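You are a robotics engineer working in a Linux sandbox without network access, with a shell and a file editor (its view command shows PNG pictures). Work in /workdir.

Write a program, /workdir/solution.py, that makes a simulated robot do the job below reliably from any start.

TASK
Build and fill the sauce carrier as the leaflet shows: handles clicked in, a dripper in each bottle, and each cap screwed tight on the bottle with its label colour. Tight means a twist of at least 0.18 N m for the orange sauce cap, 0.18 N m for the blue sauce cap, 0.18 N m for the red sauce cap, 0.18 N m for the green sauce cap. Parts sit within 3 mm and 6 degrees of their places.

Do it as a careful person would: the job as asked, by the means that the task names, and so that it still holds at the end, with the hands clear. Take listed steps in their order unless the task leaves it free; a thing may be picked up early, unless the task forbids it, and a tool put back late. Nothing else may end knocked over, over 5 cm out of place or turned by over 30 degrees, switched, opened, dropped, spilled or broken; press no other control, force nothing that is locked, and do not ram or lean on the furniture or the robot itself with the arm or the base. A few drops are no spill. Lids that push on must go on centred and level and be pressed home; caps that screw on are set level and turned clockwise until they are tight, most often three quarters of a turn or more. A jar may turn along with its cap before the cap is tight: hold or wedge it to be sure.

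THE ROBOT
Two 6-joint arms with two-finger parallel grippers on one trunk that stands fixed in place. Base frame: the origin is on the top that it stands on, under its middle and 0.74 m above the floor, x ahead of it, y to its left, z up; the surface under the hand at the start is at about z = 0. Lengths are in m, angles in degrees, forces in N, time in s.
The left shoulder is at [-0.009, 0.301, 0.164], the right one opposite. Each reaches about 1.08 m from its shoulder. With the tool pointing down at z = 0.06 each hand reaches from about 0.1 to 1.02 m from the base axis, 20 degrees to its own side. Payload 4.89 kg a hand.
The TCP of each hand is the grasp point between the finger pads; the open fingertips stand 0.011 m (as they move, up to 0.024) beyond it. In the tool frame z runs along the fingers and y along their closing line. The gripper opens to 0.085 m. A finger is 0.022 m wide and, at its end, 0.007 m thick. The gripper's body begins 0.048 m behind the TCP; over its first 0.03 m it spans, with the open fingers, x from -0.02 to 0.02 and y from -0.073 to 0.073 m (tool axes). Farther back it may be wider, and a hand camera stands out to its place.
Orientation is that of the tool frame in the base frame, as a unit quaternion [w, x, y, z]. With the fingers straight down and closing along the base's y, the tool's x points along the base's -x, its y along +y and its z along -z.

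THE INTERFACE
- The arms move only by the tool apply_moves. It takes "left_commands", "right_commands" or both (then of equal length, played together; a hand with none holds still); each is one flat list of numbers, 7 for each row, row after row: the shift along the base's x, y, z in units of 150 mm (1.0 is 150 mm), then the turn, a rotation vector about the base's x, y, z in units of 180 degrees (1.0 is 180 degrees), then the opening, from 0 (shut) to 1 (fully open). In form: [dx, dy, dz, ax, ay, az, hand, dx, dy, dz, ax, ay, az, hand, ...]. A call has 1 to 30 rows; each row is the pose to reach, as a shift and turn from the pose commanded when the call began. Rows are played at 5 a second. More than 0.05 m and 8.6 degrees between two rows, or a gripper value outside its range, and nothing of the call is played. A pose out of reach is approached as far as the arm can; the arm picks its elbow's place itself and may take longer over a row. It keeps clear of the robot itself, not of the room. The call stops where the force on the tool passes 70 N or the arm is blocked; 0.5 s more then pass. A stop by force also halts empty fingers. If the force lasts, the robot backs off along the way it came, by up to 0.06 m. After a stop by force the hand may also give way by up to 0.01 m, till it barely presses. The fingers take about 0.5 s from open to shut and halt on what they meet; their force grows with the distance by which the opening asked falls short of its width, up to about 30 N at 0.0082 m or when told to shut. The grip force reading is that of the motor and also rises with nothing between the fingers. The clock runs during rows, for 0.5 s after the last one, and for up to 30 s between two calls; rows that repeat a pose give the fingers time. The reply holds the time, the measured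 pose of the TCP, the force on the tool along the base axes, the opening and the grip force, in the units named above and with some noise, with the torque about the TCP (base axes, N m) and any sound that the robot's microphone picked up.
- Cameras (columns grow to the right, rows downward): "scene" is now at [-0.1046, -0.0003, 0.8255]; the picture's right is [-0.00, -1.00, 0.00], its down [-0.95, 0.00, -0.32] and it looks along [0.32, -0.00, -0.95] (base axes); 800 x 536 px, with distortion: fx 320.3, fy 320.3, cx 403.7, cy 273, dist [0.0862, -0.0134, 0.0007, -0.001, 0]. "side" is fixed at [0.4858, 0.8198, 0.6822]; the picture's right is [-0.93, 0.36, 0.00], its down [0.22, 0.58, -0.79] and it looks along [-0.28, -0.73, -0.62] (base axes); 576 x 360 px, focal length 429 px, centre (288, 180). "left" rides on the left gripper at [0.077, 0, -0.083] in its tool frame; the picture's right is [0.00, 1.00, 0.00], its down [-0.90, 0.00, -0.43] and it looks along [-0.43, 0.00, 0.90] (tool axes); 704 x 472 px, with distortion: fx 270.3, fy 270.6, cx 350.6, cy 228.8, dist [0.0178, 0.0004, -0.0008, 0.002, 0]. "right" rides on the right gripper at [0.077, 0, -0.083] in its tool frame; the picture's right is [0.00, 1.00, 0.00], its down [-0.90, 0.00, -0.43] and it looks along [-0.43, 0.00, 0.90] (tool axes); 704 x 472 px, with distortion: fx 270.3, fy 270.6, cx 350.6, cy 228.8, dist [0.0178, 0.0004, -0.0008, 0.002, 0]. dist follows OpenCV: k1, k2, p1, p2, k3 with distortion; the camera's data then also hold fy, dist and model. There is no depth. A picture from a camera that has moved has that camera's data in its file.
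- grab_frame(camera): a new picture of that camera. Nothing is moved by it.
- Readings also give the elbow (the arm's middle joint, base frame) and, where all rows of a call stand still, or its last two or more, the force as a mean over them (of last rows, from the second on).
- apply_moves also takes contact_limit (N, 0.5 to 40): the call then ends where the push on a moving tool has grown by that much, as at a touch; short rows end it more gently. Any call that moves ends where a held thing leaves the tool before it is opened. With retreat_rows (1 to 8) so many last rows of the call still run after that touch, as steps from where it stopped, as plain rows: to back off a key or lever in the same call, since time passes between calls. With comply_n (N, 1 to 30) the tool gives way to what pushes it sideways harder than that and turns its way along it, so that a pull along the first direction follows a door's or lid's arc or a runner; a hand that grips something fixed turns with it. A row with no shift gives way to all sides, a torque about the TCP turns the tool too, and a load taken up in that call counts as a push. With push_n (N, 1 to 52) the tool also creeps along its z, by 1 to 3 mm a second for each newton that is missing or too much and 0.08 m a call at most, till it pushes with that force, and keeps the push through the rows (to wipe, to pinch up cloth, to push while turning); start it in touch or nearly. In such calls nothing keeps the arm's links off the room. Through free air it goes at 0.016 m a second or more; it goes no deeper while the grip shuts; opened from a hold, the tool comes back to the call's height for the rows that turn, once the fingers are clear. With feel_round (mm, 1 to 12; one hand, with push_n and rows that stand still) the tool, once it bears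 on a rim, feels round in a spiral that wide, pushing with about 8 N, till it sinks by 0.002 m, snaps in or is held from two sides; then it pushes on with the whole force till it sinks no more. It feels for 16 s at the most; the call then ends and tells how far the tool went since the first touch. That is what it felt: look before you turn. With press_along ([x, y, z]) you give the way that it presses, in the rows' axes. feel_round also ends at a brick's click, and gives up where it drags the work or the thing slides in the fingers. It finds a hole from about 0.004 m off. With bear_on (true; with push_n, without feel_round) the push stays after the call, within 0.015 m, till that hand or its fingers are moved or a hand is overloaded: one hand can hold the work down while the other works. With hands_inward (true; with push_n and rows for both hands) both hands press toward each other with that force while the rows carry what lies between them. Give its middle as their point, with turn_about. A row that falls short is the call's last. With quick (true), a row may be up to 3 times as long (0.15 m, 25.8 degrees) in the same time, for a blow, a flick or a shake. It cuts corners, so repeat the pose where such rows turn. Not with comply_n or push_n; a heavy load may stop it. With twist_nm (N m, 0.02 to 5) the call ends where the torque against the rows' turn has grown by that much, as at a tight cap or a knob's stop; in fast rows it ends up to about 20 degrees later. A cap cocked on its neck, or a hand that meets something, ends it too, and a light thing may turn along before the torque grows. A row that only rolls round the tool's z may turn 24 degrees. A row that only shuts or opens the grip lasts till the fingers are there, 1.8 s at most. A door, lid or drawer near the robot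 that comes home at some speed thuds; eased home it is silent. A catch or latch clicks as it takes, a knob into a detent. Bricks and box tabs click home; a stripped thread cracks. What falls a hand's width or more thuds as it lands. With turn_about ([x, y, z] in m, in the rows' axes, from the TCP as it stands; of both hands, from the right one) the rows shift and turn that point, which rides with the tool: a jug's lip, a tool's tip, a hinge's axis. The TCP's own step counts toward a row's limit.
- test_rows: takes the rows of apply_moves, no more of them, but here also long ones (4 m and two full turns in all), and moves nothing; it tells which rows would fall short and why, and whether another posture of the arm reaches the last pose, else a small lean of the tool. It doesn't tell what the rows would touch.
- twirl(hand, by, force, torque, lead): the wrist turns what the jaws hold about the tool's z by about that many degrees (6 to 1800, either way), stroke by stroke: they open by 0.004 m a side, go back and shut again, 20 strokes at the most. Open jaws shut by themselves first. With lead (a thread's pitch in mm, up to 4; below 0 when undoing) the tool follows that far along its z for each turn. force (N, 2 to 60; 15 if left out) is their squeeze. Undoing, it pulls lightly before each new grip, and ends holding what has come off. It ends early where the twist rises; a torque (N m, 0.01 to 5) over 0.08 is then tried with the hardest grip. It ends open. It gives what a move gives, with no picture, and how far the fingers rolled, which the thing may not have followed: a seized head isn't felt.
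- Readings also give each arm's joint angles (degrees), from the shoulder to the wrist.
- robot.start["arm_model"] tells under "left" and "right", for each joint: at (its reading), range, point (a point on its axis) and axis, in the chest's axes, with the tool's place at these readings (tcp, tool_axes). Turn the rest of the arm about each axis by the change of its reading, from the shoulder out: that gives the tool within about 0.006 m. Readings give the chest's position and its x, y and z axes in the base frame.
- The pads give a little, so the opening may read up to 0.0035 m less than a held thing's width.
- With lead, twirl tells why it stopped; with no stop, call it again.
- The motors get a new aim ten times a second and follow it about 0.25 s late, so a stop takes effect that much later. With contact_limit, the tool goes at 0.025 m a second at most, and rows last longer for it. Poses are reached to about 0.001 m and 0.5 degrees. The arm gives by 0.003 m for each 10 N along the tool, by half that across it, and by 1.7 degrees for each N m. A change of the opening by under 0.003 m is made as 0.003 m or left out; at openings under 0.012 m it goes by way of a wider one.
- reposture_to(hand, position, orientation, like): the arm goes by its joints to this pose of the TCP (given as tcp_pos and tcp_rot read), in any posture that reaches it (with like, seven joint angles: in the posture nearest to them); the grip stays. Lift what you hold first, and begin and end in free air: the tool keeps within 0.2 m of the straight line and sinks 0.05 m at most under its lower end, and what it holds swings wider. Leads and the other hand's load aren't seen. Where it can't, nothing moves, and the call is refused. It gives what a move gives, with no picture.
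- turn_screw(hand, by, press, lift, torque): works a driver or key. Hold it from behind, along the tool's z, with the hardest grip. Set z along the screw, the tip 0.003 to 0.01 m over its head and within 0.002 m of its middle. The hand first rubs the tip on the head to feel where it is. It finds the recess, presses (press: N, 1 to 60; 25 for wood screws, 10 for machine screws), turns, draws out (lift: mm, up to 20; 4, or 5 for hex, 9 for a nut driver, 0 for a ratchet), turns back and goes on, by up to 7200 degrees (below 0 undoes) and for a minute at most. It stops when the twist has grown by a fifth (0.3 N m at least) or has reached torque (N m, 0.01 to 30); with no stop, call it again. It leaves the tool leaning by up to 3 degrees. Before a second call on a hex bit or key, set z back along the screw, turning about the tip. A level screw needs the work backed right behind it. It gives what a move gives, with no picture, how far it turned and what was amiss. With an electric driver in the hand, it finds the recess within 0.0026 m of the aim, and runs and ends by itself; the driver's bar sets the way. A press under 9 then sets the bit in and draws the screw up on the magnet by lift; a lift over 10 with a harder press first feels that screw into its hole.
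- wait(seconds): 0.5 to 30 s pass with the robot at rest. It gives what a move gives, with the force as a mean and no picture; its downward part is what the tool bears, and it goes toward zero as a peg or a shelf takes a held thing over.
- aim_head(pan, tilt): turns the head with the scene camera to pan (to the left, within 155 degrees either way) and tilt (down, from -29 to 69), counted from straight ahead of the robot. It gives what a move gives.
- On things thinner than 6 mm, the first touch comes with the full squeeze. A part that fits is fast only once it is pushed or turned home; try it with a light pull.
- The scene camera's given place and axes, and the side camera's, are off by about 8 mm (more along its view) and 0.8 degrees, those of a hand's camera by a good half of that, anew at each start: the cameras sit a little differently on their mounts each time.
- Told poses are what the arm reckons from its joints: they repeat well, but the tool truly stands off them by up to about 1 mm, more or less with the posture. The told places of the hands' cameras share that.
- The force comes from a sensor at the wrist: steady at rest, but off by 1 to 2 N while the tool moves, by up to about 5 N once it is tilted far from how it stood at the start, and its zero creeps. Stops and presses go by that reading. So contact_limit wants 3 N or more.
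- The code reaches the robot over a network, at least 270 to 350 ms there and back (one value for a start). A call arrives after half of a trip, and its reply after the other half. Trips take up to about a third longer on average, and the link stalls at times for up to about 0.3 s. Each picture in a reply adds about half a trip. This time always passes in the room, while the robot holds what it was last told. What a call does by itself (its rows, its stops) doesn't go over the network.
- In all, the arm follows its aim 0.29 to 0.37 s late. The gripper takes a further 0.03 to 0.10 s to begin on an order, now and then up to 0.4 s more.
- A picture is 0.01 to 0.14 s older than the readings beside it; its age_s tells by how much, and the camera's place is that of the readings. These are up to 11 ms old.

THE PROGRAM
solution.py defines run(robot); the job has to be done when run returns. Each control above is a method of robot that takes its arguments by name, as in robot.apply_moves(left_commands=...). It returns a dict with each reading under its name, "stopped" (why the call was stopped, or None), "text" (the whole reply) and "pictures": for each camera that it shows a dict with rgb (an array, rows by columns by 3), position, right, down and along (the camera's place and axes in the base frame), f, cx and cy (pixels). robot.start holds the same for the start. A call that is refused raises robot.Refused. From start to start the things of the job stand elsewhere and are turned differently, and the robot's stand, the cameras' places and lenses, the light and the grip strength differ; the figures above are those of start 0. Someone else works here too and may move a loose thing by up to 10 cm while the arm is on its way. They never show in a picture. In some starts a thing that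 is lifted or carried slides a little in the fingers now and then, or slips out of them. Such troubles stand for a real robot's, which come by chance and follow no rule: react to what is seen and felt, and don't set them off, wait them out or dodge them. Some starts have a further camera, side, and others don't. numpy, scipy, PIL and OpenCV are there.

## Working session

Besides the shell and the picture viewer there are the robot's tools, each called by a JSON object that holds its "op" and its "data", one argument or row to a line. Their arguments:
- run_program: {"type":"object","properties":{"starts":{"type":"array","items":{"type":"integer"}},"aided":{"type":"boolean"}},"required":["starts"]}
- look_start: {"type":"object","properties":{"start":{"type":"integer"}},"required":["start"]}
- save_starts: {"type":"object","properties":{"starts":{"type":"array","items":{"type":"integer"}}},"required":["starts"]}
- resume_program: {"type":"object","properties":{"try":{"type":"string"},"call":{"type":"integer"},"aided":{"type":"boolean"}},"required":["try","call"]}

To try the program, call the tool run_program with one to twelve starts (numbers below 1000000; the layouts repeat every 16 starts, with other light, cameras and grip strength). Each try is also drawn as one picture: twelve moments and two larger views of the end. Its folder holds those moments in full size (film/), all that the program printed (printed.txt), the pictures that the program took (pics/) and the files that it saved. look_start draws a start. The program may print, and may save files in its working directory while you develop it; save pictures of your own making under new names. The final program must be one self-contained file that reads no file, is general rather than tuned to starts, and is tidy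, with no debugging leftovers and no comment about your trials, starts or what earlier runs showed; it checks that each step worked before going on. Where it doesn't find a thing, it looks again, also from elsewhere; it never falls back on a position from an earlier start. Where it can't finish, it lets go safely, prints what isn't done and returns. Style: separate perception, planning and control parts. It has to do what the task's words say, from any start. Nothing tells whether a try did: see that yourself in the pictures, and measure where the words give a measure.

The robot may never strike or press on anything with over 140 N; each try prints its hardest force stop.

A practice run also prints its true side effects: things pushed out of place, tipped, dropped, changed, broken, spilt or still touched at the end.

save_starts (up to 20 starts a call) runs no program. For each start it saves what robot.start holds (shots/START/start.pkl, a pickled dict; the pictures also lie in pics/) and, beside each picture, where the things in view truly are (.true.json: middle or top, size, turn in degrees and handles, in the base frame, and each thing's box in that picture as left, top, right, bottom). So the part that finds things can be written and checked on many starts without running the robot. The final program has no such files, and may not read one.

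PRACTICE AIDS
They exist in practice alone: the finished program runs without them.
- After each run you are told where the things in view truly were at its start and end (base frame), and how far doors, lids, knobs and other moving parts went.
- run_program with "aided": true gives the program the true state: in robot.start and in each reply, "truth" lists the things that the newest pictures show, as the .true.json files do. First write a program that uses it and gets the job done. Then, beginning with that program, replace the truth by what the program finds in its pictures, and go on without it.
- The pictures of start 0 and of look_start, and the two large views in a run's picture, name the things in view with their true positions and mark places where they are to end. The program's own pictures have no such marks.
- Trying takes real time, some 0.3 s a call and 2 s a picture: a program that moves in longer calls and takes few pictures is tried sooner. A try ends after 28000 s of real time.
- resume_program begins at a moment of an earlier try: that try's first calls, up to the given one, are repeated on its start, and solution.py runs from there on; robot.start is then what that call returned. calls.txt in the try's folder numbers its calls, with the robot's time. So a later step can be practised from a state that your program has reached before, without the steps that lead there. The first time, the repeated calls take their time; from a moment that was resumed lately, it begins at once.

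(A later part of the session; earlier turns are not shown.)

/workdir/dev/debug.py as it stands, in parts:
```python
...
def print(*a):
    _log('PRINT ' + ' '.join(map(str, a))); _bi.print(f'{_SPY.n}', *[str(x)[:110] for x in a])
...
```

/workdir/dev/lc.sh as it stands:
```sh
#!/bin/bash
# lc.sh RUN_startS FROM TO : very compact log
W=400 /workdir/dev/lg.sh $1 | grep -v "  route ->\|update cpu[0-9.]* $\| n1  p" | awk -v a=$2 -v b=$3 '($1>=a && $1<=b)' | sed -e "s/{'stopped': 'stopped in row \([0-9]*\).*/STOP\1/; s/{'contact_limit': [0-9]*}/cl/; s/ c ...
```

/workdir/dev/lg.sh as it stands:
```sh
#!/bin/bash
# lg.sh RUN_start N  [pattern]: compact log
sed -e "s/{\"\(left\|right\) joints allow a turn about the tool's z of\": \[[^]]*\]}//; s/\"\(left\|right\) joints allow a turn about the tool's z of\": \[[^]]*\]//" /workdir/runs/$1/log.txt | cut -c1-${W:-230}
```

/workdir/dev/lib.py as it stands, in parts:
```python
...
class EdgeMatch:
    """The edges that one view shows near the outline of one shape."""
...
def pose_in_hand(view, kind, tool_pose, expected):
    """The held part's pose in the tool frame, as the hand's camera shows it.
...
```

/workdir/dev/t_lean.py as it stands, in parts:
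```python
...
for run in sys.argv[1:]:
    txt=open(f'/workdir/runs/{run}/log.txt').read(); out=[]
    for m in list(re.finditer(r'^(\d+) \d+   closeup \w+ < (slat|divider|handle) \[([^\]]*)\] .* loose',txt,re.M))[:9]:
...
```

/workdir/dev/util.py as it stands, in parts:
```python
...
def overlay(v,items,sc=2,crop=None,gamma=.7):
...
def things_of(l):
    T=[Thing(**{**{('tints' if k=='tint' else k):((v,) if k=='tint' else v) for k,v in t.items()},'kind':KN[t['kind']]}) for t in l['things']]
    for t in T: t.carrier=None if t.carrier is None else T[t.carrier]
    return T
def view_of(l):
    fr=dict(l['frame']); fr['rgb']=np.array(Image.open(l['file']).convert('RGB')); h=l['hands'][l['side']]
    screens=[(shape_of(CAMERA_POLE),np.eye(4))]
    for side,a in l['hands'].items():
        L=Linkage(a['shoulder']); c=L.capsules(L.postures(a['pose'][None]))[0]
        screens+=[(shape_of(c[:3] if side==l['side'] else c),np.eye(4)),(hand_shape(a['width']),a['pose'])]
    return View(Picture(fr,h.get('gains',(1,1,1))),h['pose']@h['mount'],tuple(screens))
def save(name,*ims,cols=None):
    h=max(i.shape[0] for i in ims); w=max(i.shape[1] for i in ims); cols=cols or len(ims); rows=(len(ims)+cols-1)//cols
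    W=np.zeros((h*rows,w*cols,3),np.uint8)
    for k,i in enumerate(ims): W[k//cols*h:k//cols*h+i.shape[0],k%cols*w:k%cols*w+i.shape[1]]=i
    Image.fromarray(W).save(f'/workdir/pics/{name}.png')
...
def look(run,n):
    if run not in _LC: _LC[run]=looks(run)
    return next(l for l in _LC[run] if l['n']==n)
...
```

```bash
cd /workdir && cat src/e_finding.py
```

```text
# ======================================================================================
# Perception: finding things and keeping track of them
# ======================================================================================

CLOSE_SUPPORT = 0.32
QUICK_SEARCH, THOROUGH_SEARCH = 1.2e5, 2e6


@lru_cache(maxsize=None)
def sketch_of(shape, direction):
    """About eighty outline points and their tangents, as seen from this direction."""
    points, tangents = shape.outline(shape.middle + 0.35 * unit(np.array(direction, float)))
    chosen = np.unique(np.linspace(0, len(points) - 1, 80).astype(int))
    return points[chosen], tangents[chosen]


def colour_share(view, kind, colours, poses):
    pixels = view.project(apply(poses, kind.skin * MM))
    return view.share(view.picture.has_colour(colours, pixels), pixels)


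def rough_scores(view, kind, colours, poses, coarseness):
    """How well colours and edges agree with a thing in each of the poses."""
    scores = colour_share(view, kind, colours, poses)
    scores[scores < 0.55] = 0
    eyes = apply(inverse(poses), [view.eye])[:, 0]
    directions = np.round(3 * unit(eyes - kind.shape.middle))
    for direction in np.unique(directions[scores > 0], axis=0):
        alike = np.all(directions == direction, axis=1) & (scores > 0)
        scores[alike] *= view.share(*view.picture.rough_support(
            *sketch_of(kind.shape, tuple(direction)), inverse(view.pose) @ poses[alike], coarseness))
    return scores


def likely_poses(view, kind, colours, rest, area, floor_at, effort):
    """Searches an area (middle, radius), coarse to fine, for things in one resting pose.

    The best poses come first. None come if it would take more than `effort` trials.
    """
    radius = length(apply(rest, kind.shape.corners)[:, :2]).max()
    on_end = is_upright(rest)
    coarsest = int(np.clip(np.round(np.log2(radius / 0.02)), 1, 3))
    step = 2 * MM * 2 ** coarsest
    yaws = np.arange(0, 2 * np.pi / (len(kind.spins) if on_end else 1), step / radius)
    turns = not (kind.is_round and on_end)
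    span = step * np.arange(-(area[1] // step), area[1] // step + 1)
    places = grid(span, span, [0]) + area[0] * [1, 1, 0]
    places = places[length(places - view.eye) < kind.sight]
    around = np.r_[0.2 * circle(4), 0.6 * circle(6)] * radius + apply(rest, kind.skin * MM)[:, 2].mean() * Z
    pixels = view.project(places[:, None] + around)
    places = places[view.share(view.picture.has_colour(colours, pixels), pixels) > 0]
    states = (places[:, None] + np.outer(yaws if turns else [0], Z)).reshape(-1, 3)
    for coarseness in range(coarsest, -1, -1):
        if not 0 < len(states) < effort:
            return np.zeros((0, 4, 4))
        poses = standing(np.c_[states[:, :2], floor_at(states)], states[:, 2]) @ rest
        scores = np.concatenate([rough_scores(view, kind, colours, poses[first:first + 20000], coarseness)
                                 for first in range(0, len(poses), 20000)])
        kept = np.argsort(-scores)[:min(1000, np.sum(scores > 0.33 * kind.least_support[0]))]
        halves = np.array([-0.5, 0.5]) * MM * 2 ** coarseness
        states = (states[kept, None] + grid(halves, halves, halves / radius if turns else [0])).reshape(-1, 3)
    return poses[kept]


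def distinct(poses, points, gap, count):
    """The first few poses that put the points at least `gap` from where the earlier ones do."""
    chosen = []
    while len(poses) and len(chosen) < count:
        chosen.append(poses[0])
        poses = poses[length(apply(poses, points) - apply(poses[0], points)).max(axis=1) > gap]
    return chosen


def right_way_round(view, kind, pose):
    """Whether the end that faces the camera has a dark hole just if it should. None if that can't be seen."""
    ends = apply(pose, [0 * Z, kind.shape.bounds.high * Z])
    nearer = np.argmin(length(ends - view.eye))
    sight = view.eye - ends[nearer]
    if abs(unit(sight) @ pose[:3, 2]) < 0.3 or length(sight) > 0.85 * kind.sight:
        return None
    end_with_hole, rim = kind.hole
    across = unit(np.cross(pose[:3, 2], sight))
    middles = ends[nearer] + grid(*[np.linspace(-MM, MM, 5)] * 2) @ [across, np.cross(across, unit(sight))]
    left, middle, right = (sample(view.picture.rgb, view.project(middles + side * rim * MM * across)).mean(axis=1)
                           for side in (-1, 0, 1))
    return bool(np.any(middle < 0.86 * np.minimum(left, right)) == (nearer == end_with_hole))


def sighting(view, kind, pose, settled, expected=False):
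    """The thing that the view shows at about this pose, or None. Less will do where it is expected.

    `settled(kind, pose)` tells how a thing that lies about there rests on the ground.
    """
    lying = not is_upright(pose)
    least_support = kind.least_support[lying] * (0.72 if expected else 1)
    yaw_sigma = 3 * DEG if lying or not kind.is_round else 0
    to_camera = inverse(view.pose)
    if lying:
        before, after = apply(np.array([pose, settled(kind, pose)]), [kind.shape.middle])[:, 0]
        pose = settled(kind, shift((view.eye - before) * (after - before)[2] / max((view.eye - before)[2], 0.1)) @ pose)
    for _ in range(1 + lying):
        pose = nudged(pose, fit_edges([(view, kind.shape)], lambda step: [to_camera @ nudged(pose, step)],
                                      [5 * MM, 5 * MM, 0, 0, 0, yaw_sigma], (2.5, 1.4, 0.8)))
        pose = settled(kind, pose) if lying else pose
    match = EdgeMatch(view, kind.shape, pose, 1)
    skin = apply(pose, kind.skin * MM)
    skin = skin[view.shows(skin)]
    if (match.support < least_support or match.in_sight < kind.least_in_sight or len(skin) < 2
            or view.picture.has_colour(kind.colours, view.project(skin)).mean() < 0.5):
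        return None
    if lying and kind.hole and right_way_round(view, kind, pose) not in ((True, None) if expected else (True,)):
        return None
    return Thing(kind, pose, (tint_of(view, skin),), match.support, match.weights.sum())


def fit_together(views, things, motion, sigma, spreads_px):
    """Refines the level motion that lays the things, as one body, onto the edges in their views.

    Gives the support and the motion.
    """
    pivot = shift(things[0].middle)
    turns = not (things[0].kind.is_round and is_upright(things[0].pose))

    def moved(step):
        return nudged(pivot, step) @ inverse(pivot) @ motion

    pairs = [(view, thing.kind.shape) for view, thing in zip(views, things)]
    motion = moved(fit_edges(pairs, lambda step: inverse(views[0].pose) @ moved(step) @ [t.pose for t in things],
                             sigma * np.array([1, 1, 0, 0, 0, 10 * turns]), spreads_px))
    return support_of([EdgeMatch(*pair, motion @ thing.pose, 1.2) for pair, thing in zip(pairs, things)]), motion


def pose_in_hand(view, kind, tool_pose, expected):
    """The held part's pose in the tool frame, as the hand's camera shows it.

    The part may have slid down or tilted between the pads, and a handle's round legs may have
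    twisted there. Each of these has to show clearly.
    """
    shape = kind.shape if kind.shape.cones else kind.shape.crosswise
    to_camera, pads = inverse(view.pose) @ tool_pose, shift(0.018 * Z)
    sigmas = [0.25 * MM, 0.4 * MM, 0.4 * MM, 0, 1.5 * DEG, 2.5 * DEG * (kind is HANDLE)]

    def slipped(slip):
        return nudged(pads, slip) @ inverse(pads) @ expected

    def fitted(slide, tilt):
        slip = np.r_[-slide * tool_pose[2, :3], tilt * Y]
        step = fit_edges([(view, shape)], lambda step: [to_camera @ slipped(slip + step)], sigmas,
                         (3, 2, 1.2) if kind is HANDLE else (2, 1.2))
        support = EdgeMatch(view, shape, tool_pose @ slipped(slip + step), 1).mean_support
        slip[4:] += step[4:] * [bool(tilt) or abs(step[4]) > 2.5 * DEG, abs(step[5]) > 0.8 * DEG]
        return support - 0.14 * bool(slide) - 0.18 * bool(tilt), slip

    fits = [fitted(slide, 0) for slide in np.arange(0, 18, 1.5) * MM]
    fits += [fitted(0, sign * tilt) for tilt in np.arange(4, 21, 4) * DEG for sign in (1, -1)]
    return slipped(max(fits, key=lambda fit: fit[0])[1])


def stances(pose, carrier):
    """The poses that a thing may have about here: in a tray's socket it can lean to either side."""
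    if carrier is None or carrier.kind not in TRAYS:
        return [pose]
    leans = turn(np.outer([0, SOCKET_LEAN, -SOCKET_LEAN], carrier.pose[:3, 1]))
    return shift(apply(pose, 7 * MM * Z)) @ leans @ standing(-7 * MM * Z, yaw_of(pose))


def face_plate_forward(view, base):
    """Turns the base's pose so that its brass plate is on its -y side. False if no plate shows."""
    plate = grid(np.linspace(-35, 35, 9), (-43, -40), [13]) * MM
    strips = [apply(base.pose, plate * [1, sign, 1]) for sign in (1, -1)]
    front, back = (np.median(sample(view.picture.rgb, view.project(strip))[:, 1]) for strip in strips)
    if back > front:
        base.pose = base.pose @ turn(np.pi * Z)
    return min(view.shows(strip).mean() for strip in strips) > 0.8 and max(front, back) > 1.2 * min(front, back)


class Scene:
    """What is known of the things on the table. `phantoms` are sightings that a grasp belied."""

    def __init__(self):
        self.things, self.phantoms = [], []

    def all_of(self, *kinds):
        return [thing for thing in self.things if thing.kind in kinds]

    def sure_of(self, *kinds):
        return [thing for thing in self.all_of(*kinds) if not thing.doubted]

    def besides(self, *things):
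        return [thing for thing in self.things if not thing.doubted and thing not in things]

    def riders_of(self, carrier):
        return [thing for thing in self.things if thing.carrier is carrier]

    def missing(self, *kinds):
        return [kind for kind in kinds if len(self.sure_of(kind)) < kind.count]

    def lacking(self, *kinds):
        """The missing kinds that hold up the work: where parts are all alike, one at hand will do."""
        return [kind for kind in self.missing(*kinds)
                if kind.tints or not any(thing.state == LOOSE for thing in self.sure_of(kind))]

    def floor_at(self, places):
        heights = np.zeros(len(places))
        for tray in self.all_of(*TRAYS):
            local = apply(inverse(tray.pose), places * [1, 1, 0] + TRAY_FLOOR * Z)
            heights[tray.kind.shape.bounds.distance(local) < 0] = TRAY_FLOOR
        return heights

    def ground_at(self, places):
        """The heights of the table and the trays, with their rims and racks."""
        heights = np.zeros(len(places))
        for tray in self.all_of(*TRAYS):
            local = apply(inverse(tray.pose), places)
            for box in tray.kind.shape.solids:
                heights = np.maximum(heights, box.high[2] * (box.beyond(local)[:, :2].max(axis=1) < -0.7 * MM))
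        return heights

    def settled(self, kind, pose):
        """The pose in which a part that lies about so rests on the ground: with its weight lowest."""
        along = unit(pose[:3, 2] * [1, 1, 0])
        ways = np.array([along, np.cross(Z, along) * (not kind.is_round)])
        for most_tilt in 0.3, 0.2, 0.05:
            points, centre = apply(pose, kind.shape.surface), apply(pose, kind.shape.centroid)
            rises = np.c_[np.ones(len(points)), (points - centre) @ ways.T]
            rise, *tilts = linprog([1, 0, 0], -rises, points[:, 2] - self.ground_at(points),
                                   bounds=[(-1, 1)] + [(-most_tilt, most_tilt)] * 2).x
            pose = shift(centre + rise * Z) @ turn(np.cross(tilts @ ways, Z)) @ shift(-centre) @ pose
        return pose

    def move(self, thing, pose):
        """Notes a thing's new pose. What it carries goes along with it."""
        for rider in self.riders_of(thing):
            self.move(rider, pose @ inverse(thing.pose) @ rider.pose)
        thing.pose = pose

    def sockets_for(self, kind):
        """The poses of the tray's sockets for this kind that hold nothing known."""
        poses = [tray.pose @ standing([x * MM, y * MM, TRAY_FLOOR], yaw * DEG)
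                 for tray in self.all_of(kind.tray) for x, y, yaw in kind.sockets]
        return [pose for pose in poses if not any(map(Thing(kind, pose).overlaps, self.sure_of(kind)))]

    def haunts(self, *kinds):
        """The areas (middle, radius) where missing things of these kinds are most likely."""
        return ([(thing.middle * [1, 1, 0], 0.13) for thing in self.all_of(*kinds) if thing.doubted]
                + [(tray.middle, 0.16) for tray in self.all_of(*(kind.tray for kind in kinds))])

    def update(self, view, widen=0.0):
        """Checks the loose things that the view should show, and searches it for missing ones."""
        for kind in KINDS:
            for thing in self.all_of(kind):
                if thing.state == LOOSE and not thing.carrier:
                    self.check(view, thing)
            self._tell_sauces_apart(kind)
            if self.missing(kind):
                self._seek(view, kind, widen)

    def check(self, view, thing):
        """Corrects the pose of a thing that stands free, or marks it as doubted."""
        view, kind = view.past(self.besides(thing)), thing.kind
        distance = length(thing.middle - view.eye)
        in_sight = EdgeMatch(view, kind.shape, thing.pose, 1).in_sight if distance < kind.sight else 0
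        if in_sight < kind.least_in_sight:
            return
        sunk = (kind in PARTS and is_upright(thing.pose)) * (self.floor_at(thing.middle[None])[0] - thing.pose[2, 3])
        seen = sighting(view, kind, raised(thing.pose, sunk), self.settled, expected=not thing.doubted)
        if seen is None:
            thing.doubted |= kind in PARTS and distance < 0.8 * kind.sight and in_sight > kind.least_in_sight + 0.15
            return
        if abs(sunk) > MM or seen.extent * seen.support > 0.85 * thing.extent * thing.support:
            self.move(thing, seen.pose)
            thing.extent, thing.support = seen.extent, seen.support
        thing.tints += seen.tints
        thing.doubted = False

    def measure(self, view, thing):
        """Corrects a thing's pose from a close look. False if it is not there.

        Parts that sit snugly in a carrier have many edges that look alike, so they and the
        carrier are first fitted as one.
        """
        whole = thing.carrier if thing.carrier and thing.kind.sockets else thing
        group = [whole] + [rider for rider in self.riders_of(whole) if rider.kind.sockets and not rider.doubted]
        views = [view.past(self.besides(member)) for member in group]
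        fits = [fit_together(views, group, shift(offset), 4 * MM, (2.5, 1.4, 0.8))
                for offset in np.r_[[0 * Z], circle(4) * 3 * MM]]
        support, motion = max(fits, key=lambda fit: fit[0] - 10 * length(apply(fit[1], thing.middle) - thing.middle))
        own_support, own_pose = self._fit_alone(view, thing, motion)
        if (support if thing is whole else own_support) < min(CLOSE_SUPPORT, 0.6 * thing.kind.least_support[0]):
            thing.doubted = thing.state == LOOSE and not self.riders_of(thing)
            return False
        self.move(whole, motion @ whole.pose)
        self.move(thing, own_pose if is_upright(own_pose) else self.settled(thing.kind, own_pose))
        thing.doubted = False
        return True

    def refer_to(self, view, carrier):
        """Measures a carrier anew, leaving the things that stand loosely in it where they were seen."""
        loose = [(rider, rider.pose) for rider in self.riders_of(carrier) if not rider.kind.sockets]
        self.measure(view, carrier)
        for rider, pose in loose:
            self.move(rider, pose)

    def disbelieve(self, thing):
        """Notes that this thing could not be taken where it was seen."""
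        self.phantoms.append(Thing(thing.kind, thing.pose))
        thing.doubted = True

    def _fit_alone(self, view, thing, motion):
        """The support and the pose of a thing in its likeliest stance, after about this motion."""
        view, fits = view.past(self.besides(thing)), []
        for leaning, stance in enumerate(stances(thing.pose, thing.carrier)):
            sigma, spreads, doubt = (MM, (2, 1.2, 0.8), 0.06) if leaning else (0.5 * MM, (1.2, 0.8), 0)
            support, own_motion = fit_together([view], [Thing(thing.kind, stance)], motion, sigma, spreads)
            fits.append((support - doubt, support, own_motion @ stance))
        return max(fits, key=lambda fit: fit[0])[1:]

    def _seek(self, view, kind, widen):
        lost = [thing for thing in self.all_of(kind) if thing.doubted]
        for socket, tray in itertools.product(self.sockets_for(kind), self.all_of(kind.tray)):
            if any(length((thing.middle - socket[:3, 3])[:2]) < 0.04 for thing in lost):
                self._seek_in_socket(view, kind, stances(socket, tray), tray)
            elif len(self.all_of(kind)) < kind.count or widen:
                self._seek_in_socket(view, kind, [socket], tray)
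        if widen or lost or not kind.sockets:
            for middle, radius in self.haunts(kind):
                self._search(view, kind, (middle, radius + widen), THOROUGH_SEARCH)
        if kind.tray is None:
            self._search(view, kind, (view.eye, kind.sight), THOROUGH_SEARCH if widen else QUICK_SEARCH)
        if not self.missing(*TRAYS) and not self.all_of(LEAFLET):
            corners = np.vstack([tray.corners for tray in self.all_of(*TRAYS)])
            behind_trays = [corners[:, 0].max() + 0.015, (corners[:, 1].min() + corners[:, 1].max()) / 2, 0]
            self.things.append(Thing(LEAFLET, shift(behind_trays)))

    def _seek_in_socket(self, view, kind, poses, tray):
        for pose in poses:
            seen = sighting(view.past(self.besides()), kind, pose, self.settled, expected=True)
            if seen and length(seen.pose[:3, 3] - pose[:3, 3]) < 5 * MM:
                seen.pose, seen.carrier = poses[0], tray
                self._add(seen)
                return

    def _search(self, view, kind, area, effort):
        floor_at = self.floor_at if kind in PARTS else lambda places: np.zeros(len(places))
        found = {thing.sauce for thing in self.sure_of(kind)}
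        palettes = [([colour for colour, sauce in zip(kind.colours, SAUCES) if sauce not in found], effort)]
        palettes += [([colour], effort / 5) for colour, sauce in zip(kind.colours, SAUCES) if sauce in found]
        likely_rests = [rest for rest in kind.resting_poses if apply(rest, kind.shape.middle)[2] < 0.1]
        for rest, (colours, trials) in itertools.product(likely_rests, palettes):
            if not self.missing(kind):
                return
            clear_view = view.past(self.besides())
            poses = likely_poses(clear_view, kind, colours, rest, area, floor_at, trials)
            seen = []
            for spot in distinct(poses, [kind.shape.middle], 0.02, kind.count + 2):
                nearby = poses[length(apply(poses - spot, [kind.shape.middle])[:, 0]) <= 0.02]
                tries = [sighting(clear_view, kind, pose, self.settled)
                         for pose in distinct(nearby, kind.shape.bounds.corners, 4 * MM, 3)]
                seen.append(max(filter(None, tries), key=lambda thing: thing.support, default=None))
            for thing in sorted(filter(None, seen), key=lambda thing: -thing.support):
                if kind is not BASE or face_plate_forward(clear_view, thing):
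                    self._add(thing)

    def _add(self, new):
        rivals = self.besides() if new.kind in PARTS else self.sure_of(*FIXTURES)
        if (not self.missing(new.kind) or any(new.overlaps(thing) for thing in rivals if thing is not new.carrier)
                or sum(old.kind is new.kind and length(old.middle - new.middle) < 0.008 for old in self.phantoms) > 1):
            return
        alike = self.all_of(new.kind)
        stale = [thing for thing in alike if thing.doubted]
        if len(alike) == new.kind.count or any(new.overlaps(thing) for thing in stale):
            old = min(stale, key=lambda thing: length(thing.middle - new.middle))
            self.move(old, new.pose)
            vars(old).update(vars(new))
        else:
            self.things.append(new)
        self._tell_sauces_apart(new.kind)

    def _tell_sauces_apart(self, kind):
        """Gives the loose things of a kind the sauces that are left, so that their tints agree best."""
        things = [thing for thing in self.sure_of(kind) if thing.state == LOOSE]
        taken = [thing.sauce for thing in self.sure_of(kind) if thing.state != LOOSE]
        if kind.tints and things:
            unlike = cdist([np.median(thing.tints, axis=0) for thing in things], kind.tints, "sqeuclidean")
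            for row, column in zip(*linear_sum_assignment(unlike + 100 * np.isin(SAUCES, taken))):
                things[row].sauce = SAUCES[column]
```

```bash
cd /workdir && cat dev/util.py && grep -h "inhand" runs/02[0-6]_start*/log.txt | wc -l && grep "inhand" runs/0{19,20,21,22,25,26}_start*/log.txt | grep -v "\[0. 0. 0. 0. 0. 0.\]" | grep -v "\[ *-*0\. *-*0\. *-*0\. *-*0\. *-*0\. *-*0\.\]" | sed -e 's/runs\///; s/\/log.txt//; s/  */ /g' | cut -c1-150 | grep -v handle | head -90
```

```text
import pickle, numpy as np, sys, time, glob
sys.path.insert(0,'/workdir/dev')
from lib import *
from rect import rect, sheet
np.set_printoptions(precision=2,suppress=True,linewidth=200)
U=np.r_[[MM]*3,[DEG]*3]
def dataset(s,tags=('survey',),run='014'):
    truth,log=pickle.load(open(f'/workdir/runs/{run}_start{s}/views.pkl','rb'))
    M={side:measure_mount([Picture(l[2]) for l in [l for l in log if l[1]==side][1:3]]) for side in ('left','right')}
    V=[View(Picture(l[2]),l[3][l[1]][0]@M[l[1]],[(hand_shape(.085),l[3][l[1]][0])]) for l in log if l[0] in tags]
    return truth,V
def rv(v,o,u,w,ur,vr,s,grid=10,gamma=1): return rect({'rgb':v.picture.rgb},o,u,w,ur,vr,s,grid,gamma,v.project)
def dimfit(obs, groups, spread=1.2):
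    """obs: (view, shape, pose); groups: name -> f(points mm)-> displacement per mm"""
    A=[];ms=[]
    for v,sh,P in obs:
        m=EdgeMatch(v,sh,P,1.6)
        J=np.stack([np.sum((v.project(apply(P,m.points+f(m.points*1000)*1e-4))-m.pixels)*m.normals,1)*10 for f in groups.values()],1)
        A.append(J); ms.append(m)
    x=np.zeros(len(groups))
    for it in range(12):
        N=np.eye(len(x))*.5; g=-x*.5
        for J,m in zip(A,ms):
            m.spread=spread*(1.6 if it<5 else 1); gap,sup=m.pull(J@x); w=m.weights*sup/(sup+.3)
            N+=J.T@(J*w[:,None]); g+=J.T@(gap*w)
        x+=np.linalg.solve(N,g)
    sd=np.sqrt(np.diag(np.linalg.inv(N)))
    print('  '.join(f'{k}:{a:+.2f}({s:.2f})' for k,a,s in zip(groups,x,sd)))
def coord(ax,val,cond=lambda p:True):
    def f(p):
        d=np.zeros_like(p); v=np.abs(p[:,ax]) if ax<2 else p[:,ax]
        d[:,ax]=(np.abs(v-val)<1e-3)*cond(p)*(np.sign(p[:,ax]) if ax<2 else 1); return d
    return f
def overlay(v,items,sc=2,crop=None,gamma=.7):
    im=cv2.resize((255*(v.picture.rgb.clip(0,255)/255)**gamma).astype(np.uint8),None,fx=sc,fy=sc,interpolation=cv2.INTER_CUBIC)
    for sh,P in items:
        m=EdgeMatch(v,sh,P,1); gap,sup=m.pull()
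        for (x,y),s in zip((m.pixels+.5)*sc-.5,sup):
            c=(0,255,0) if s>.25 else (255,0,255)
            if sc>=2: cv2.circle(im,(int(round(x*16)),int(round(y*16))),12,c,-1,cv2.LINE_AA,4)
            else: im[int(round(y)),int(round(x))]=c
    if crop: im=im[int(crop[1]*sc):int(crop[3]*sc),int(crop[0]*sc):int(crop[2]*sc)]
    return im
import json
from PIL import Image
MOUNTS=pickle.load(open('/workdir/dev/mounts.pkl','rb'))
def pic3(run,name,width=None):
    f=glob.glob(f'/workdir/runs/{run}_start3/pics/{name}_*.json')[0]; c=json.load(open(f)); c['rgb']=np.array(Image.open(f[:-4]+'png').convert('RGB'))
    side='left' if 'left' in f else 'right'
    T=shift(-np.array({'left':[1.23,-.43,-.25],'right':[.36,-.19,-.08]}[side])*MM)@told_camera_pose(c)@inverse(NOMINAL_MOUNT)
    v=View(Picture(c),T@MOUNTS[3,side],[(hand_shape(width),T)] if width is not None else []); v.tool=T; return v
def true_things(truth,caps=True):
    out=[]
    for t in truth:
        n=t['name']; k=[K for w,K in(('base',BASE),('slat',SLAT),('divider',DIVIDER),('handle',HANDLE),('bottle',BOTTLE),('dripper',DRIPPER),(' cap',CAP)) if w in n]
        if not k: continue
        k=k[0]; c=[c for w,c in(('comeback','orange'),('ranch','blue'),('pepper','red'),('green','green'),('orange','orange'),('blue','blue'),('red ','red')) if w in n]
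        P=standing(t['centre'],t['yaw']*DEG)@shift(-k.shape.middle)
        th=Thing(k,P,sauce=c[0] if c else ''); th.tilt=t.get('tilt',0); out.append(th)
    b=[t for t in out if t.kind is BOTTLE and t.sauce=='green']
    if caps and b:
        for dx,c in((-.07,'green'),(0,'orange'),(.07,'red')):
            th=Thing(CAP,shift([dx,.075,0])@b[0].pose,sauce=c); th.tilt=0; out.append(th)
    return out

def told_camera_pose(picture):
    pose = shift(picture["position"])
    pose[:3, :3] = Rotation.from_matrix(np.c_[picture["right"], picture["down"], picture["along"]]).as_matrix()
    return pose

def looks(run):
    out=[]; f=open(f'/workdir/runs/{run}/looks.pkl','rb')
    while True:
        try: out.append(pickle.load(f))
        except EOFError: break
    files=sorted(glob.glob(f'/workdir/runs/{run}/pics/*.json'))
    metas=[(x,json.load(open(x))) for x in files]
    for l in out:
        c=[x for x,m in metas if l['side'] in x.split('/')[-1] and np.allclose(m['position'],l['frame']['position'],atol=1e-6) and np.allclose(m['along'],l['frame']['along'],atol=1e-6)]
        l['file']=c[0][:-4]+'png' if c else None
    return out
KN={k.name:k for k in KINDS+(LEAFLET,)}
def things_of(l):
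    T=[Thing(**{**{('tints' if k=='tint' else k):((v,) if k=='tint' else v) for k,v in t.items()},'kind':KN[t['kind']]}) for t in l['things']]
    for t in T: t.carrier=None if t.carrier is None else T[t.carrier]
    return T
def view_of(l):
    fr=dict(l['frame']); fr['rgb']=np.array(Image.open(l['file']).convert('RGB')); h=l['hands'][l['side']]
    screens=[(shape_of(CAMERA_POLE),np.eye(4))]
    for side,a in l['hands'].items():
        L=Linkage(a['shoulder']); c=L.capsules(L.postures(a['pose'][None]))[0]
        screens+=[(shape_of(c[:3] if side==l['side'] else c),np.eye(4)),(hand_shape(a['width']),a['pose'])]
    return View(Picture(fr,h.get('gains',(1,1,1))),h['pose']@h['mount'],tuple(screens))
def save(name,*ims,cols=None):
    h=max(i.shape[0] for i in ims); w=max(i.shape[1] for i in ims); cols=cols or len(ims); rows=(len(ims)+cols-1)//cols
    W=np.zeros((h*rows,w*cols,3),np.uint8)
    for k,i in enumerate(ims): W[k//cols*h:k//cols*h+i.shape[0],k%cols*w:k%cols*w+i.shape[1]]=i
    Image.fromarray(W).save(f'/workdir/pics/{name}.png')
_LC={}
def look(run,n):
    if run not in _LC: _LC[run]=looks(run)
    return next(l for l in _LC[run] if l['n']==n)
def planner_of(l):
    sc=Scene(); sc.things=things_of(l); L={a:Linkage(h['shoulder']) for a,h in l['hands'].items()}
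    post={a:L[a].postures(h['pose'][None])[0] for a,h in l['hands'].items()}
    P=Planner(sc,L,lambda a:post[a]); P.post=post; return sc,P
1368
019_start21:298 513 inhand divider [-2.09 0. -0.09 0. -2.76 0. ] sup0.72 true-est[-0.2 -0.4 -5.9] yaw-90.0 tilt0
019_start21:352 606 inhand divider [-3.44 0. -0.15 0. -4.5 0. ] sup0.84 true-est[-0.4 -1.2 -4.8] yaw-111.0 tilt0
019_start22:76 188 inhand slat [-0. -0.01 4.5 0. 0. 0. ] sup0.68 true-est[-0.9 -0.4 -0.3] yaw-19.0 tilt0
019_start22:99 233 inhand slat [ 0.02 -0. 9. 0. 0. 0. ] sup0.75 true-est[-0.8 -0.4 0.9] yaw-19.0 tilt0
019_start23:142 309 inhand divider [-0.01 -0. 1.5 0. 0. 0. ] sup0.82 true-est[ 0.6 -0.5 1.6] yaw-90.0 tilt0
019_start23:194 408 inhand bottle [-8.97 0. -0.34 0. -4.01 -0. ] sup0.47 true-est[-0.2 2.4 -2.2] yaw-49.0 tilt2
019_start25:92 214 inhand divider [-0.03 -0.01 7.5 0. 0. 0. ] sup0.82 true-est[ 0.5 -0.2 0.4] yaw-85.0 tilt0
019_start25:444 949 inhand cap [-1.58 -0.04 16.44 0. -4.93 0. ] sup0.17
019_start25:449 960 inhand cap [-2.52 0. -0.2 0. -4.19 -0. ] sup0.20
019_start26:47 121 inhand slat [-0.01 0.01 4.5 0. 0. 0. ] sup0.73 true-est[0.5 0.3 0.4] yaw-110.0 tilt1
019_start36:66 154 inhand slat [-0.01 -0.03 15. 0. 0. 0. ] sup0.75 true-est[-0.7 0.6 9.4] yaw-30.0 tilt0
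020_start0:214 704 inhand divider [-0. 0.02 6. 0. 0. 0. ] sup0.79 true-est[-0.2 0.6 0.5] yaw-90.0 tilt0
020_start17:76 138 inhand slat [ -6.68 0. -0.58 0. -10.14 0. ] sup0.75 true-est[-0. -0.3 0.1] yaw-131.0 tilt9
020_start17:132 261 inhand divider [ 0.01 -0.01 7.5 0. 0. 0. ] sup0.83 true-est[0.3 0.8 0.8] yaw139.0 tilt0
020_start18:44 106 inhand slat [-0.01 -0.01 9. 0. 0. 0. ] sup0.73 true-est[-0.1 0.4 1.9] yaw-91.0 tilt0
020_start18:401 810 inhand bottle [ 6.16 0.01 7.37 -0. 2.75 -0. ] sup0.47 true-est[-0.4 2.6 4.1] yaw-71.0 tilt1
020_start30:109 215 inhand divider [-0.01 0. 4.5 0. 0. 0. ] sup0.67 true-est[-0.1 1.1 4.1] yaw-90.0 tilt0
020_start36:130 242 inhand slat [10.73 -0. -1.65 0. 16.34 0. ] sup0.46 true-est[ 0. 0.3 -4.4] yaw-29.0 tilt13
020_start36:244 400 inhand slat [ 3.85 0.03 12.94 0. 0. 0. ] sup0.47 true-est[ 3.5 -1.9 8.2] yaw-30.0 tilt15
020_start36:319 508 inhand slat [-0.73 -0.01 7.97 0. -3.28 0. ] sup0.64 true-est[ 2. -1.1 14.6] yaw-29.0 tilt15
020_start36:462 726 inhand slat [-11.17 -0. -1.54 -0. -17.16 0. ] sup0.74 true-est[-1.6 1. 6.6] yaw-29.0 tilt16
020_start36:761 1346 inhand dripper [-2.45 -0. 2.1 0. -3.62 0. ] sup0.11 true-est[-1.6 2.6 7.1] yaw-69.0 tilt178
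021_start36:91 201 inhand slat [0.03 0.01 6. 0. 0. 0. ] sup0.75 true-est[-1.2 0. 1.6] yaw-29.0 tilt0
022_start18:254 658 inhand bottle [ 0.01 -0.02 4.5 0. 0. 0. ] sup0.65 true-est[-0.4 -0.5 1.7] yaw110.0 tilt0
022_start32:269 710 inhand bottle [ 0.02 -0.02 4.5 0. 0. 0. ] sup0.59 true-est[ 0. -1.1 0.8] yaw-36.0 tilt0
022_start34:82 211 inhand slat [-0. -0. 4.5 0. 0. 0. ] sup0.80 true-est[-0. 0.1 1.8] yaw-90.0 tilt0
022_start34:103 258 inhand divider [0.01 0.02 4.5 0. 0. 0. ] sup0.84 true-est[-0.1 0.1 -0.8] yaw180.0 tilt0
022_start36:68 161 inhand slat [0. 0.04 7.5 0. 0. 0. ] sup0.80 true-est[-0.1 -0.1 -0.5] yaw-90.0 tilt0
022_start36:200 452 inhand bottle [-1.1 0. 2.61 0. -2.65 0. ] sup0.45 true-est[-1.2 2.1 5.8] yaw-174.0 tilt0
022_start36:513 1097 inhand cap [-0.94 0. 0.26 0. -3.11 0. ] sup0.29
022_start36:642 1408 inhand cap [0. 0.02 4.5 0. 0. 0. ] sup0.22
022_start36:645 1414 inhand cap [-3.12 0. -0.3 -0. -7.96 -0. ] sup0.19
022_start38:104 244 inhand divider [ 0.01 -0.23 1.48 0. 0. 0. ] sup0.71 true-est[-0. -1. 1.1] yaw-91.0 tilt9
022_start41:59 185 inhand slat [-0.03 -0.01 6. 0. 0. 0. ] sup0.83 true-est[-0.3 0.8 -0.3] yaw-90.0 tilt0
022_start41:62 191 inhand slat [-0. -0. 6. 0. 0. 0.] sup0.69 true-est[-0.2 -0.6 0.8] yaw4.0 tilt0
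022_start47:162 378 inhand divider [-0.01 0.04 6. 0. 0. 0. ] sup0.61 true-est[0.1 0.9 0.5] yaw-99.0 tilt1
025_start33:123 279 inhand divider [-0.02 -0.04 6. 0. 0. 0. ] sup0.85 true-est[-0.5 -0.2 0.4] yaw139.0 tilt0
025_start35:156 338 inhand divider [0.01 0.02 6. 0. 0. 0. ] sup0.80 true-est[-0.9 0.2 -0.1] yaw-173.0 tilt0
025_start39:250 546 inhand bottle [-0.01 0.01 3. 0. 0. 0. ] sup0.53 true-est[ 0.5 1. -0.7] yaw-42.0 tilt1
025_start43:79 176 inhand divider [-3.1 0. -0.1 0. -4.06 0. ] sup0.82 true-est[-1.4 0.6 -5.2] yaw180.0 tilt0
025_start46:95 208 inhand divider [-0.01 -0.01 7.5 0. 0. 0. ] sup0.82 true-est[ 0.4 -0.1 0.7] yaw-66.0 tilt0
025_start46:134 288 inhand divider [0. 0. 1.5 0. 0. 0. ] sup0.77 true-est[ 0.4 -0. 1.5] yaw114.0 tilt0
025_start54:626 1502 inhand cap [0.01 0.02 4.5 0. 0. 0. ] sup0.17
025_start56:33 72 inhand slat [1.85 0.03 8.95 0. 2.79 0. ] sup0.56 true-est[0.2 1.4 9.3] yaw-89.0 tilt0
025_start57:118 280 inhand divider [0.05 0.01 7.5 0. 0. 0. ] sup0.80 true-est[ 0. -1. 0.5] yaw-86.0 tilt1
026_start33:297 647 inhand dripper [ 1.04 -0. -0.02 -0. 3.27 0. ] sup0.38 true-est[ 0.5 -1.2 -0.4] yaw-71.0 tilt0
026_start35:128 278 inhand divider [0.01 0.01 6. 0. 0. 0. ] sup0.87 true-est[-0. -0.1 -0.1] yaw-173.0 tilt0
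026_start48:152 389 inhand divider [-0.01 -0. 1.5 0. 0. 0. ] sup0.68 true-est[-0.4 1.2 0.9] yaw-90.0 tilt0
026_start52:91 225 inhand divider [-0.01 -0. 4.5 0. 0. 0. ] sup0.76 true-est[0.1 1.4 4.4] yaw-120.0 tilt0
026_start53:31 71 inhand slat [0.02 0.01 4.5 0. 0. 0. ] sup0.78 true-est[ 0.2 -0.1 0.3] yaw160.0 tilt0
026_start53:79 178 inhand divider [0.02 0. 1.5 0. 0. 0. ] sup0.86 true-est[-0. 0.2 -1.2] yaw-110.0 tilt0
026_start56:124 272 inhand divider [-14.44 0. -2.46 0. -19.42 0. ] sup0.62 true-est[ 0.3 -3.7 -0.5] yaw-89.0 tilt0
026_start56:127 280 inhand divider [-5.32 0. -2.28 0. -7.65 0. ] sup0.74 true-est[-4.2 4.4 0.9] yaw140.0 tilt20
026_start56:194 385 inhand divider [-2.72 -0.03 5.35 0. 0. 0. ] sup0.55 true-est[-4.6 4.6 7.7] yaw140.0 tilt27
026_start56:252 476 inhand divider [-3.4 0. 6.68 0. 0. 0. ] sup0.50 true-est[-0.4 -5.4 15.9] yaw-89.0 tilt27
026_start57:134 318 inhand divider [ 0. -0.02 7.5 0. 0. 0. ] sup0.85 true-est[-0.6 -0.9 -0.2] yaw-85.0 tilt0
026_start57:216 503 inhand bottle [0.09 0.02 6. 0. 0. 0. ] sup0.72 true-est[-0.2 -0.4 0.3] yaw-26.0 tilt0
026_start58:71 172 inhand slat [2.29 0.05 8.95 0. 3.34 0. ] sup0.68 true-est[0. 0.8 8.8] yaw-91.0 tilt0
026_start58:106 246 inhand slat [-2.43 -0.03 13.51 0. -3.84 0. ] sup0.52 true-est[ 0.8 1. 23.3] yaw-112.0 tilt15
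026_start60:66 177 inhand slat [-0.09 -0.05 16.5 0. 0. 0. ] sup0.65 true-est[ 0.6 0.1 -3.1] yaw-90.0 tilt1
```

```bash
cd /workdir/dev && cat > tmp.py <<'E'
from util import *
ims=[]
for run,n in (('026_start56',124),('026_start58',71)):
    l=look(run,n); v=view_of(l); h=l['hands'][l['side']]; k=things_of(l)[h['load']].kind
    r=pose_in_hand(v,k,h['pose'],h['load_pose'])
    for P in (h['load_pose'],r):
        print(EdgeMatch(v,k.shape.crosswise,h['pose']@P,1).mean_support, EdgeMatch(v,k.shape,h['pose']@P,1).mean_support)
        ims.append(overlay(v,[(k.shape.crosswise,h['pose']@P)],2,(270,100,440,472)))
save('a',*ims)
E
python tmp.py; cd ..; dev/lc.sh 026_start58 66 140 | cut -c1-150
```

```text
0.07434593166274071 0.48487554357456614
0.47701482044783594 0.5722558639396075
0.37166471841044996 0.493027972557839
0.6636001183659854 0.6185247373126331
69 mv l n2 p[347.5 799.1 60.7] w6.1 F[-0.8 0.3 0. ] T[-0.08 0.1 0.13] 
70 mv l n5 p[347.8 799.4 120.5] w6.1 F[ 0.8 -0.2 -0.9] T[ 0.02 0.11 -0.02] 
70 insert left slat(0, 30.65, 12) [ 0. -0. 0.]
71 inhand slat [2.29 0.05 8.95 0. 3.34 0. ] sup0.68 true-est[0. 0.8 8.8] yaw-91.0 tilt0
71 route [ 1.21 0.46 0.2 -0. -0. 0.34] [ 0.63 0.27 0.24 -0.05 0.03 0.56] 0.0061 [[ 0.12 -0. 0.06] [-0.12 0. 0.02] [-0. 0. 0.07]
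72 mv l n3 p[347.8 798.9 167.2] w6.1 F[ 0.6 -0.1 -0.6] T[0.02 0.08 0.01] 
73 mv l n10 p[362.1 483.3 159.9] w6.1 F[ 0.5 0.2 -0.3] T[-0.03 0.06 0.01] 
74 inhand slat [0. 0. 0. 0. 0. 0.] sup0.54 true-est[0.2 0.7 9.3] yaw-112.0 tilt3
74 closeup True < base [334.3 496.5 0. ] y-112.0 up1.00 loose> moved[ 0.34 0.53 -0.04] sup0.78 true-est[-0.3 0.5 -0. ] yaw-111.0 tilt0
75 mv l n3 p[362. 483.6 151.7] w6.1 F[ 0.4 0.2 -0.7] T[-0.02 0.05 0.01] 
75 lower_load left [362.7 485. 12. ] 0.0630
76 mv l n4 cl p[361.7 482.4 140.4] w6.1 F[ 0.5 0.1 -0.4] T[-0.02 0.04 0.01] 
81 wiggle_in 
82 mv l n30 cl p[361.7 483.4 133.3] w6.1 F[ 0.4 0. -0.7] T[0.01 0.04 0.01] 
82 wiggle_in -> False
83 mv l n21 cl p[361.6 484. 101.4] w6.1 F[ 0.4 -0.2 -1. ] T[0.06 0.05 0.01] STOP19
83 lower_load -> 0.0237
84 mv l n2 p[361.9 483.7 104.3] w6.1 F[ 0.4 -0.1 -1. ] T[0.01 0.02 0. ] 
84 lower_load left [363.3 485.6 12. ] 0.0267
85 mv l n2 cl p[362. 483.3 104.7] w6.1 F[ 0.6 0. -0.9] T[-0.04 0.01 0.05] 
90 wiggle_in 
91 mv l n30 cl p[362.4 483.8 97.7] w6.1 F[1.9 0.2 1.4] T[ 0.23 -0.1 0.13] 
91 wiggle_in -> True
91 lower_load -> 0.0200
92 mv l n2 p[362.2 483.8 99.3] w6.1 F[ 0.5 -0.5 -0.9] T[ 0.01 -0.01 0.04] 
92 lower_load left [362.2 485.6 12. ] 0.0230
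93 mv l n2 cl p[361.8 483.1 101.2] w6.1 F[ 1.3 -0.2 -1.3] T[-0.05 -0.05 0.11] 
94 wiggle_in 
95 mv l n30 cl p[362. 484.1 97.7] w6.1 F[-0.1 -0.6 2.2] T[ 0.15 -0.07 0.04] STOP19
95 wiggle_in -> True
95 lower_load -> 0.0200
96 mv l n2 p[362.3 485.5 98.9] w6.1 F[ 0.3 0.2 -0.8] T[-0.03 0.02 -0.01] 
96 lower_load left [362.2 484.4 12. ] 0.0230
97 mv l n2 cl p[361.8 482.4 100.4] w6.1 F[ 0.5 0.5 -1.2] T[-0.07 0.04 -0.01] 
98 wiggle_in 
99 mv l n30 cl p[361.4 482. 97.4] w6.1 F[0.5 0. 0.7] T[ 0.02 -0.01 -0.03] STOP25
99 wiggle_in -> True
99 lower_load -> 0.0197
100 mv l n2 p[361.2 482. 100.1] w6.1 F[ 0.3 0.3 -0.7] T[-0.05 -0.01 0.01] 
100 lower_load left [363.3 484.4 12. ] 0.0227
101 mv l n2 cl p[362.7 483.1 100.9] w6.1 F[ 0.5 0.1 -1.2] T[-0.03 0.01 -0.02] 
102 wiggle_in 
103 mv l n30 cl p[363.2 481.1 97.3] w6.1 F[-1.8 -1.6 3.1] T[0.05 0.03 0.05] STOP18
103 wiggle_in -> True
103 lower_load -> 0.0196
104 mv l n2 p[364.2 482.3 98.1] w6.1 F[-1.1 0.4 -0.9] T[-0.03 0.05 0.02] 
105 mv l n5 p[364.1 482. 160.4] w6.1 F[ 0.4 0. -1.3] T[ 0. 0.04 -0.01] 
106 inhand slat [-2.43 -0.03 13.51 0. -3.84 0. ] sup0.52 true-est[ 0.8 1. 23.3] yaw-112.0 tilt15
106 closeup True < base [335.9 494.2 0. ] y-112.5 up1.00 loose> moved[ 1.59 -2.25 -0.49] sup0.78 true-est[-0.9 0.8 -0. ] yaw-112.0 tilt0
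107 mv l n2 p[364.9 483.4 165.2] w6.1 F[ 0.3 0.1 -1.2] T[-0.03 0.02 0.01] 
107 lower_load left [364.2 482.5 12. ] 0.0630
108 mv l n4 cl p[364. 482.8 153.9] w6.1 F[ 0.3 0.1 -0.3] T[-0.02 0.02 0.02] 
110 wiggle_in 
111 mv l n30 cl p[364. 482.5 146.1] w6.1 F[ 0.6 0.1 -0.3] T[-0.03 0.05 0. ] 
111 wiggle_in -> False
112 mv l n21 cl p[364.5 483.4 126.3] w6.1 F[ 0.4 -0.3 -0.5] T[0.04 0.05 0.01] STOP13
112 lower_load -> 0.0350
113 mv l n2 p[363.7 483.1 129.3] w6.1 F[ 0.5 0.1 -0.8] T[-0.01 0.04 -0.01] 
113 lower_load left [365.4 483.2 12. ] 0.0380
114 mv l n2 cl p[365.7 482.9 128.9] w6.1 F[ 0.6 0.1 -1. ] T[-0.02 0.07 -0.02] 
119 wiggle_in 
120 mv l n30 cl p[364.7 483. 121.9] w6.1 F[ 0.5 -0.2 -0.4] T[ 0.03 0.04 -0.02] 
120 wiggle_in -> False
121 mv l n29 cl p[365.3 483.9 108.1] w6.1 F[ 0.7 0.5 -0.6] T[ 0.08 -0.01 0. ] STOP10
121 lower_load -> 0.0168
122 mv l n2 p[364.8 483.9 111.5] w6.1 F[ 0.6 0. -0.6] T[-0.01 0.06 -0.01] 
122 lower_load left [364.2 483.9 12. ] 0.0198
123 mv l n2 cl p[364.7 484. 111.2] w6.1 F[ 0.6 -0.1 -0.7] T[-0.01 0.03 -0.02] 
124 wiggle_in 
125 mv l n30 cl p[363.9 483.4 103.6] w6.1 F[-0.7 -1.5 1.7] T[ 0.21 -0.03 0.06] 
125 wiggle_in -> True
125 lower_load -> 0.0123
126 mv l n2 p[363.9 483.3 105.9] w6.1 F[ 0.3 -0.1 -0.4] T[ 0. 0. -0.01] 
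126 lower_load left [363. 483.2 12. ] 0.0153
127 mv l n2 cl p[363.2 484.3 106.7] w6.1 F[ 0.5 0. -0.7] T[0. 0.06 0. ] 
132 wiggle_in 
133 mv l n30 cl p[362.1 483.4 99.4] w6.1 F[2.2 0.6 1.4] T[ 0.18 -0.12 -0.14] 
133 wiggle_in -> True
133 lower_load -> 0.0081
134 mv l n2 p[361.9 483.5 98.2] w20.0 F[ 0.5 0.2 -0.2] T[-0.05 0.05 0.01] 
135 mv l n5 p[362.5 483.8 168.8] w20.0 F[ 0.2 -0.1 -0.1] T[0. 0.01 0.01] 
135 feel_height slat(0, 30.65, 12)
135 stand_before left < slat [364.2 482.5 12. ] y67.5 up1.00 fitted> [ 0. 0. 79.1] 0
135 route [ 0.66 0.28 0.25 0.01 -0. 0.51] [ 0.65 0.28 0.24 -0. 0. 0.53] 0.0200 []
136 mv l n2 p[364.6 482.7 161.3] w0.0 F[ 0.6 -0.1 0.3] T[ 0.04 0.03 -0.01] 
137 mv l n2 p[363.7 482.2 151. ] w0.0 F[0.6 0. 0. ] T[-0.01 0.06 0. ] 
138 mv l n9 cl p[363.9 482.1 124.8] w0.0 F[0.8 0.1 0.8] T[ 0.01 0.1 -0.02] STOP8
138 PRINT Setback: the left arm met something.
138 recover 
139 mv l n5 p[364.1 482.2 194.8] w0.0 F[ 0.4 -0.3 -0.6] T[0.03 0.01 0.01] 
140 feel_height slat(0, 30.65, 12)
140 stand_before left < slat [364.2 482.5 12. ] y67.5 up1.00 fitted> [ 0. 0. 79.1] 0
140 route [ 0.65 0.28 0.27 -0. -0. 0.52] [ 0.65 0.28 0.24 0. -0. -2.61] 0.0000 []
```

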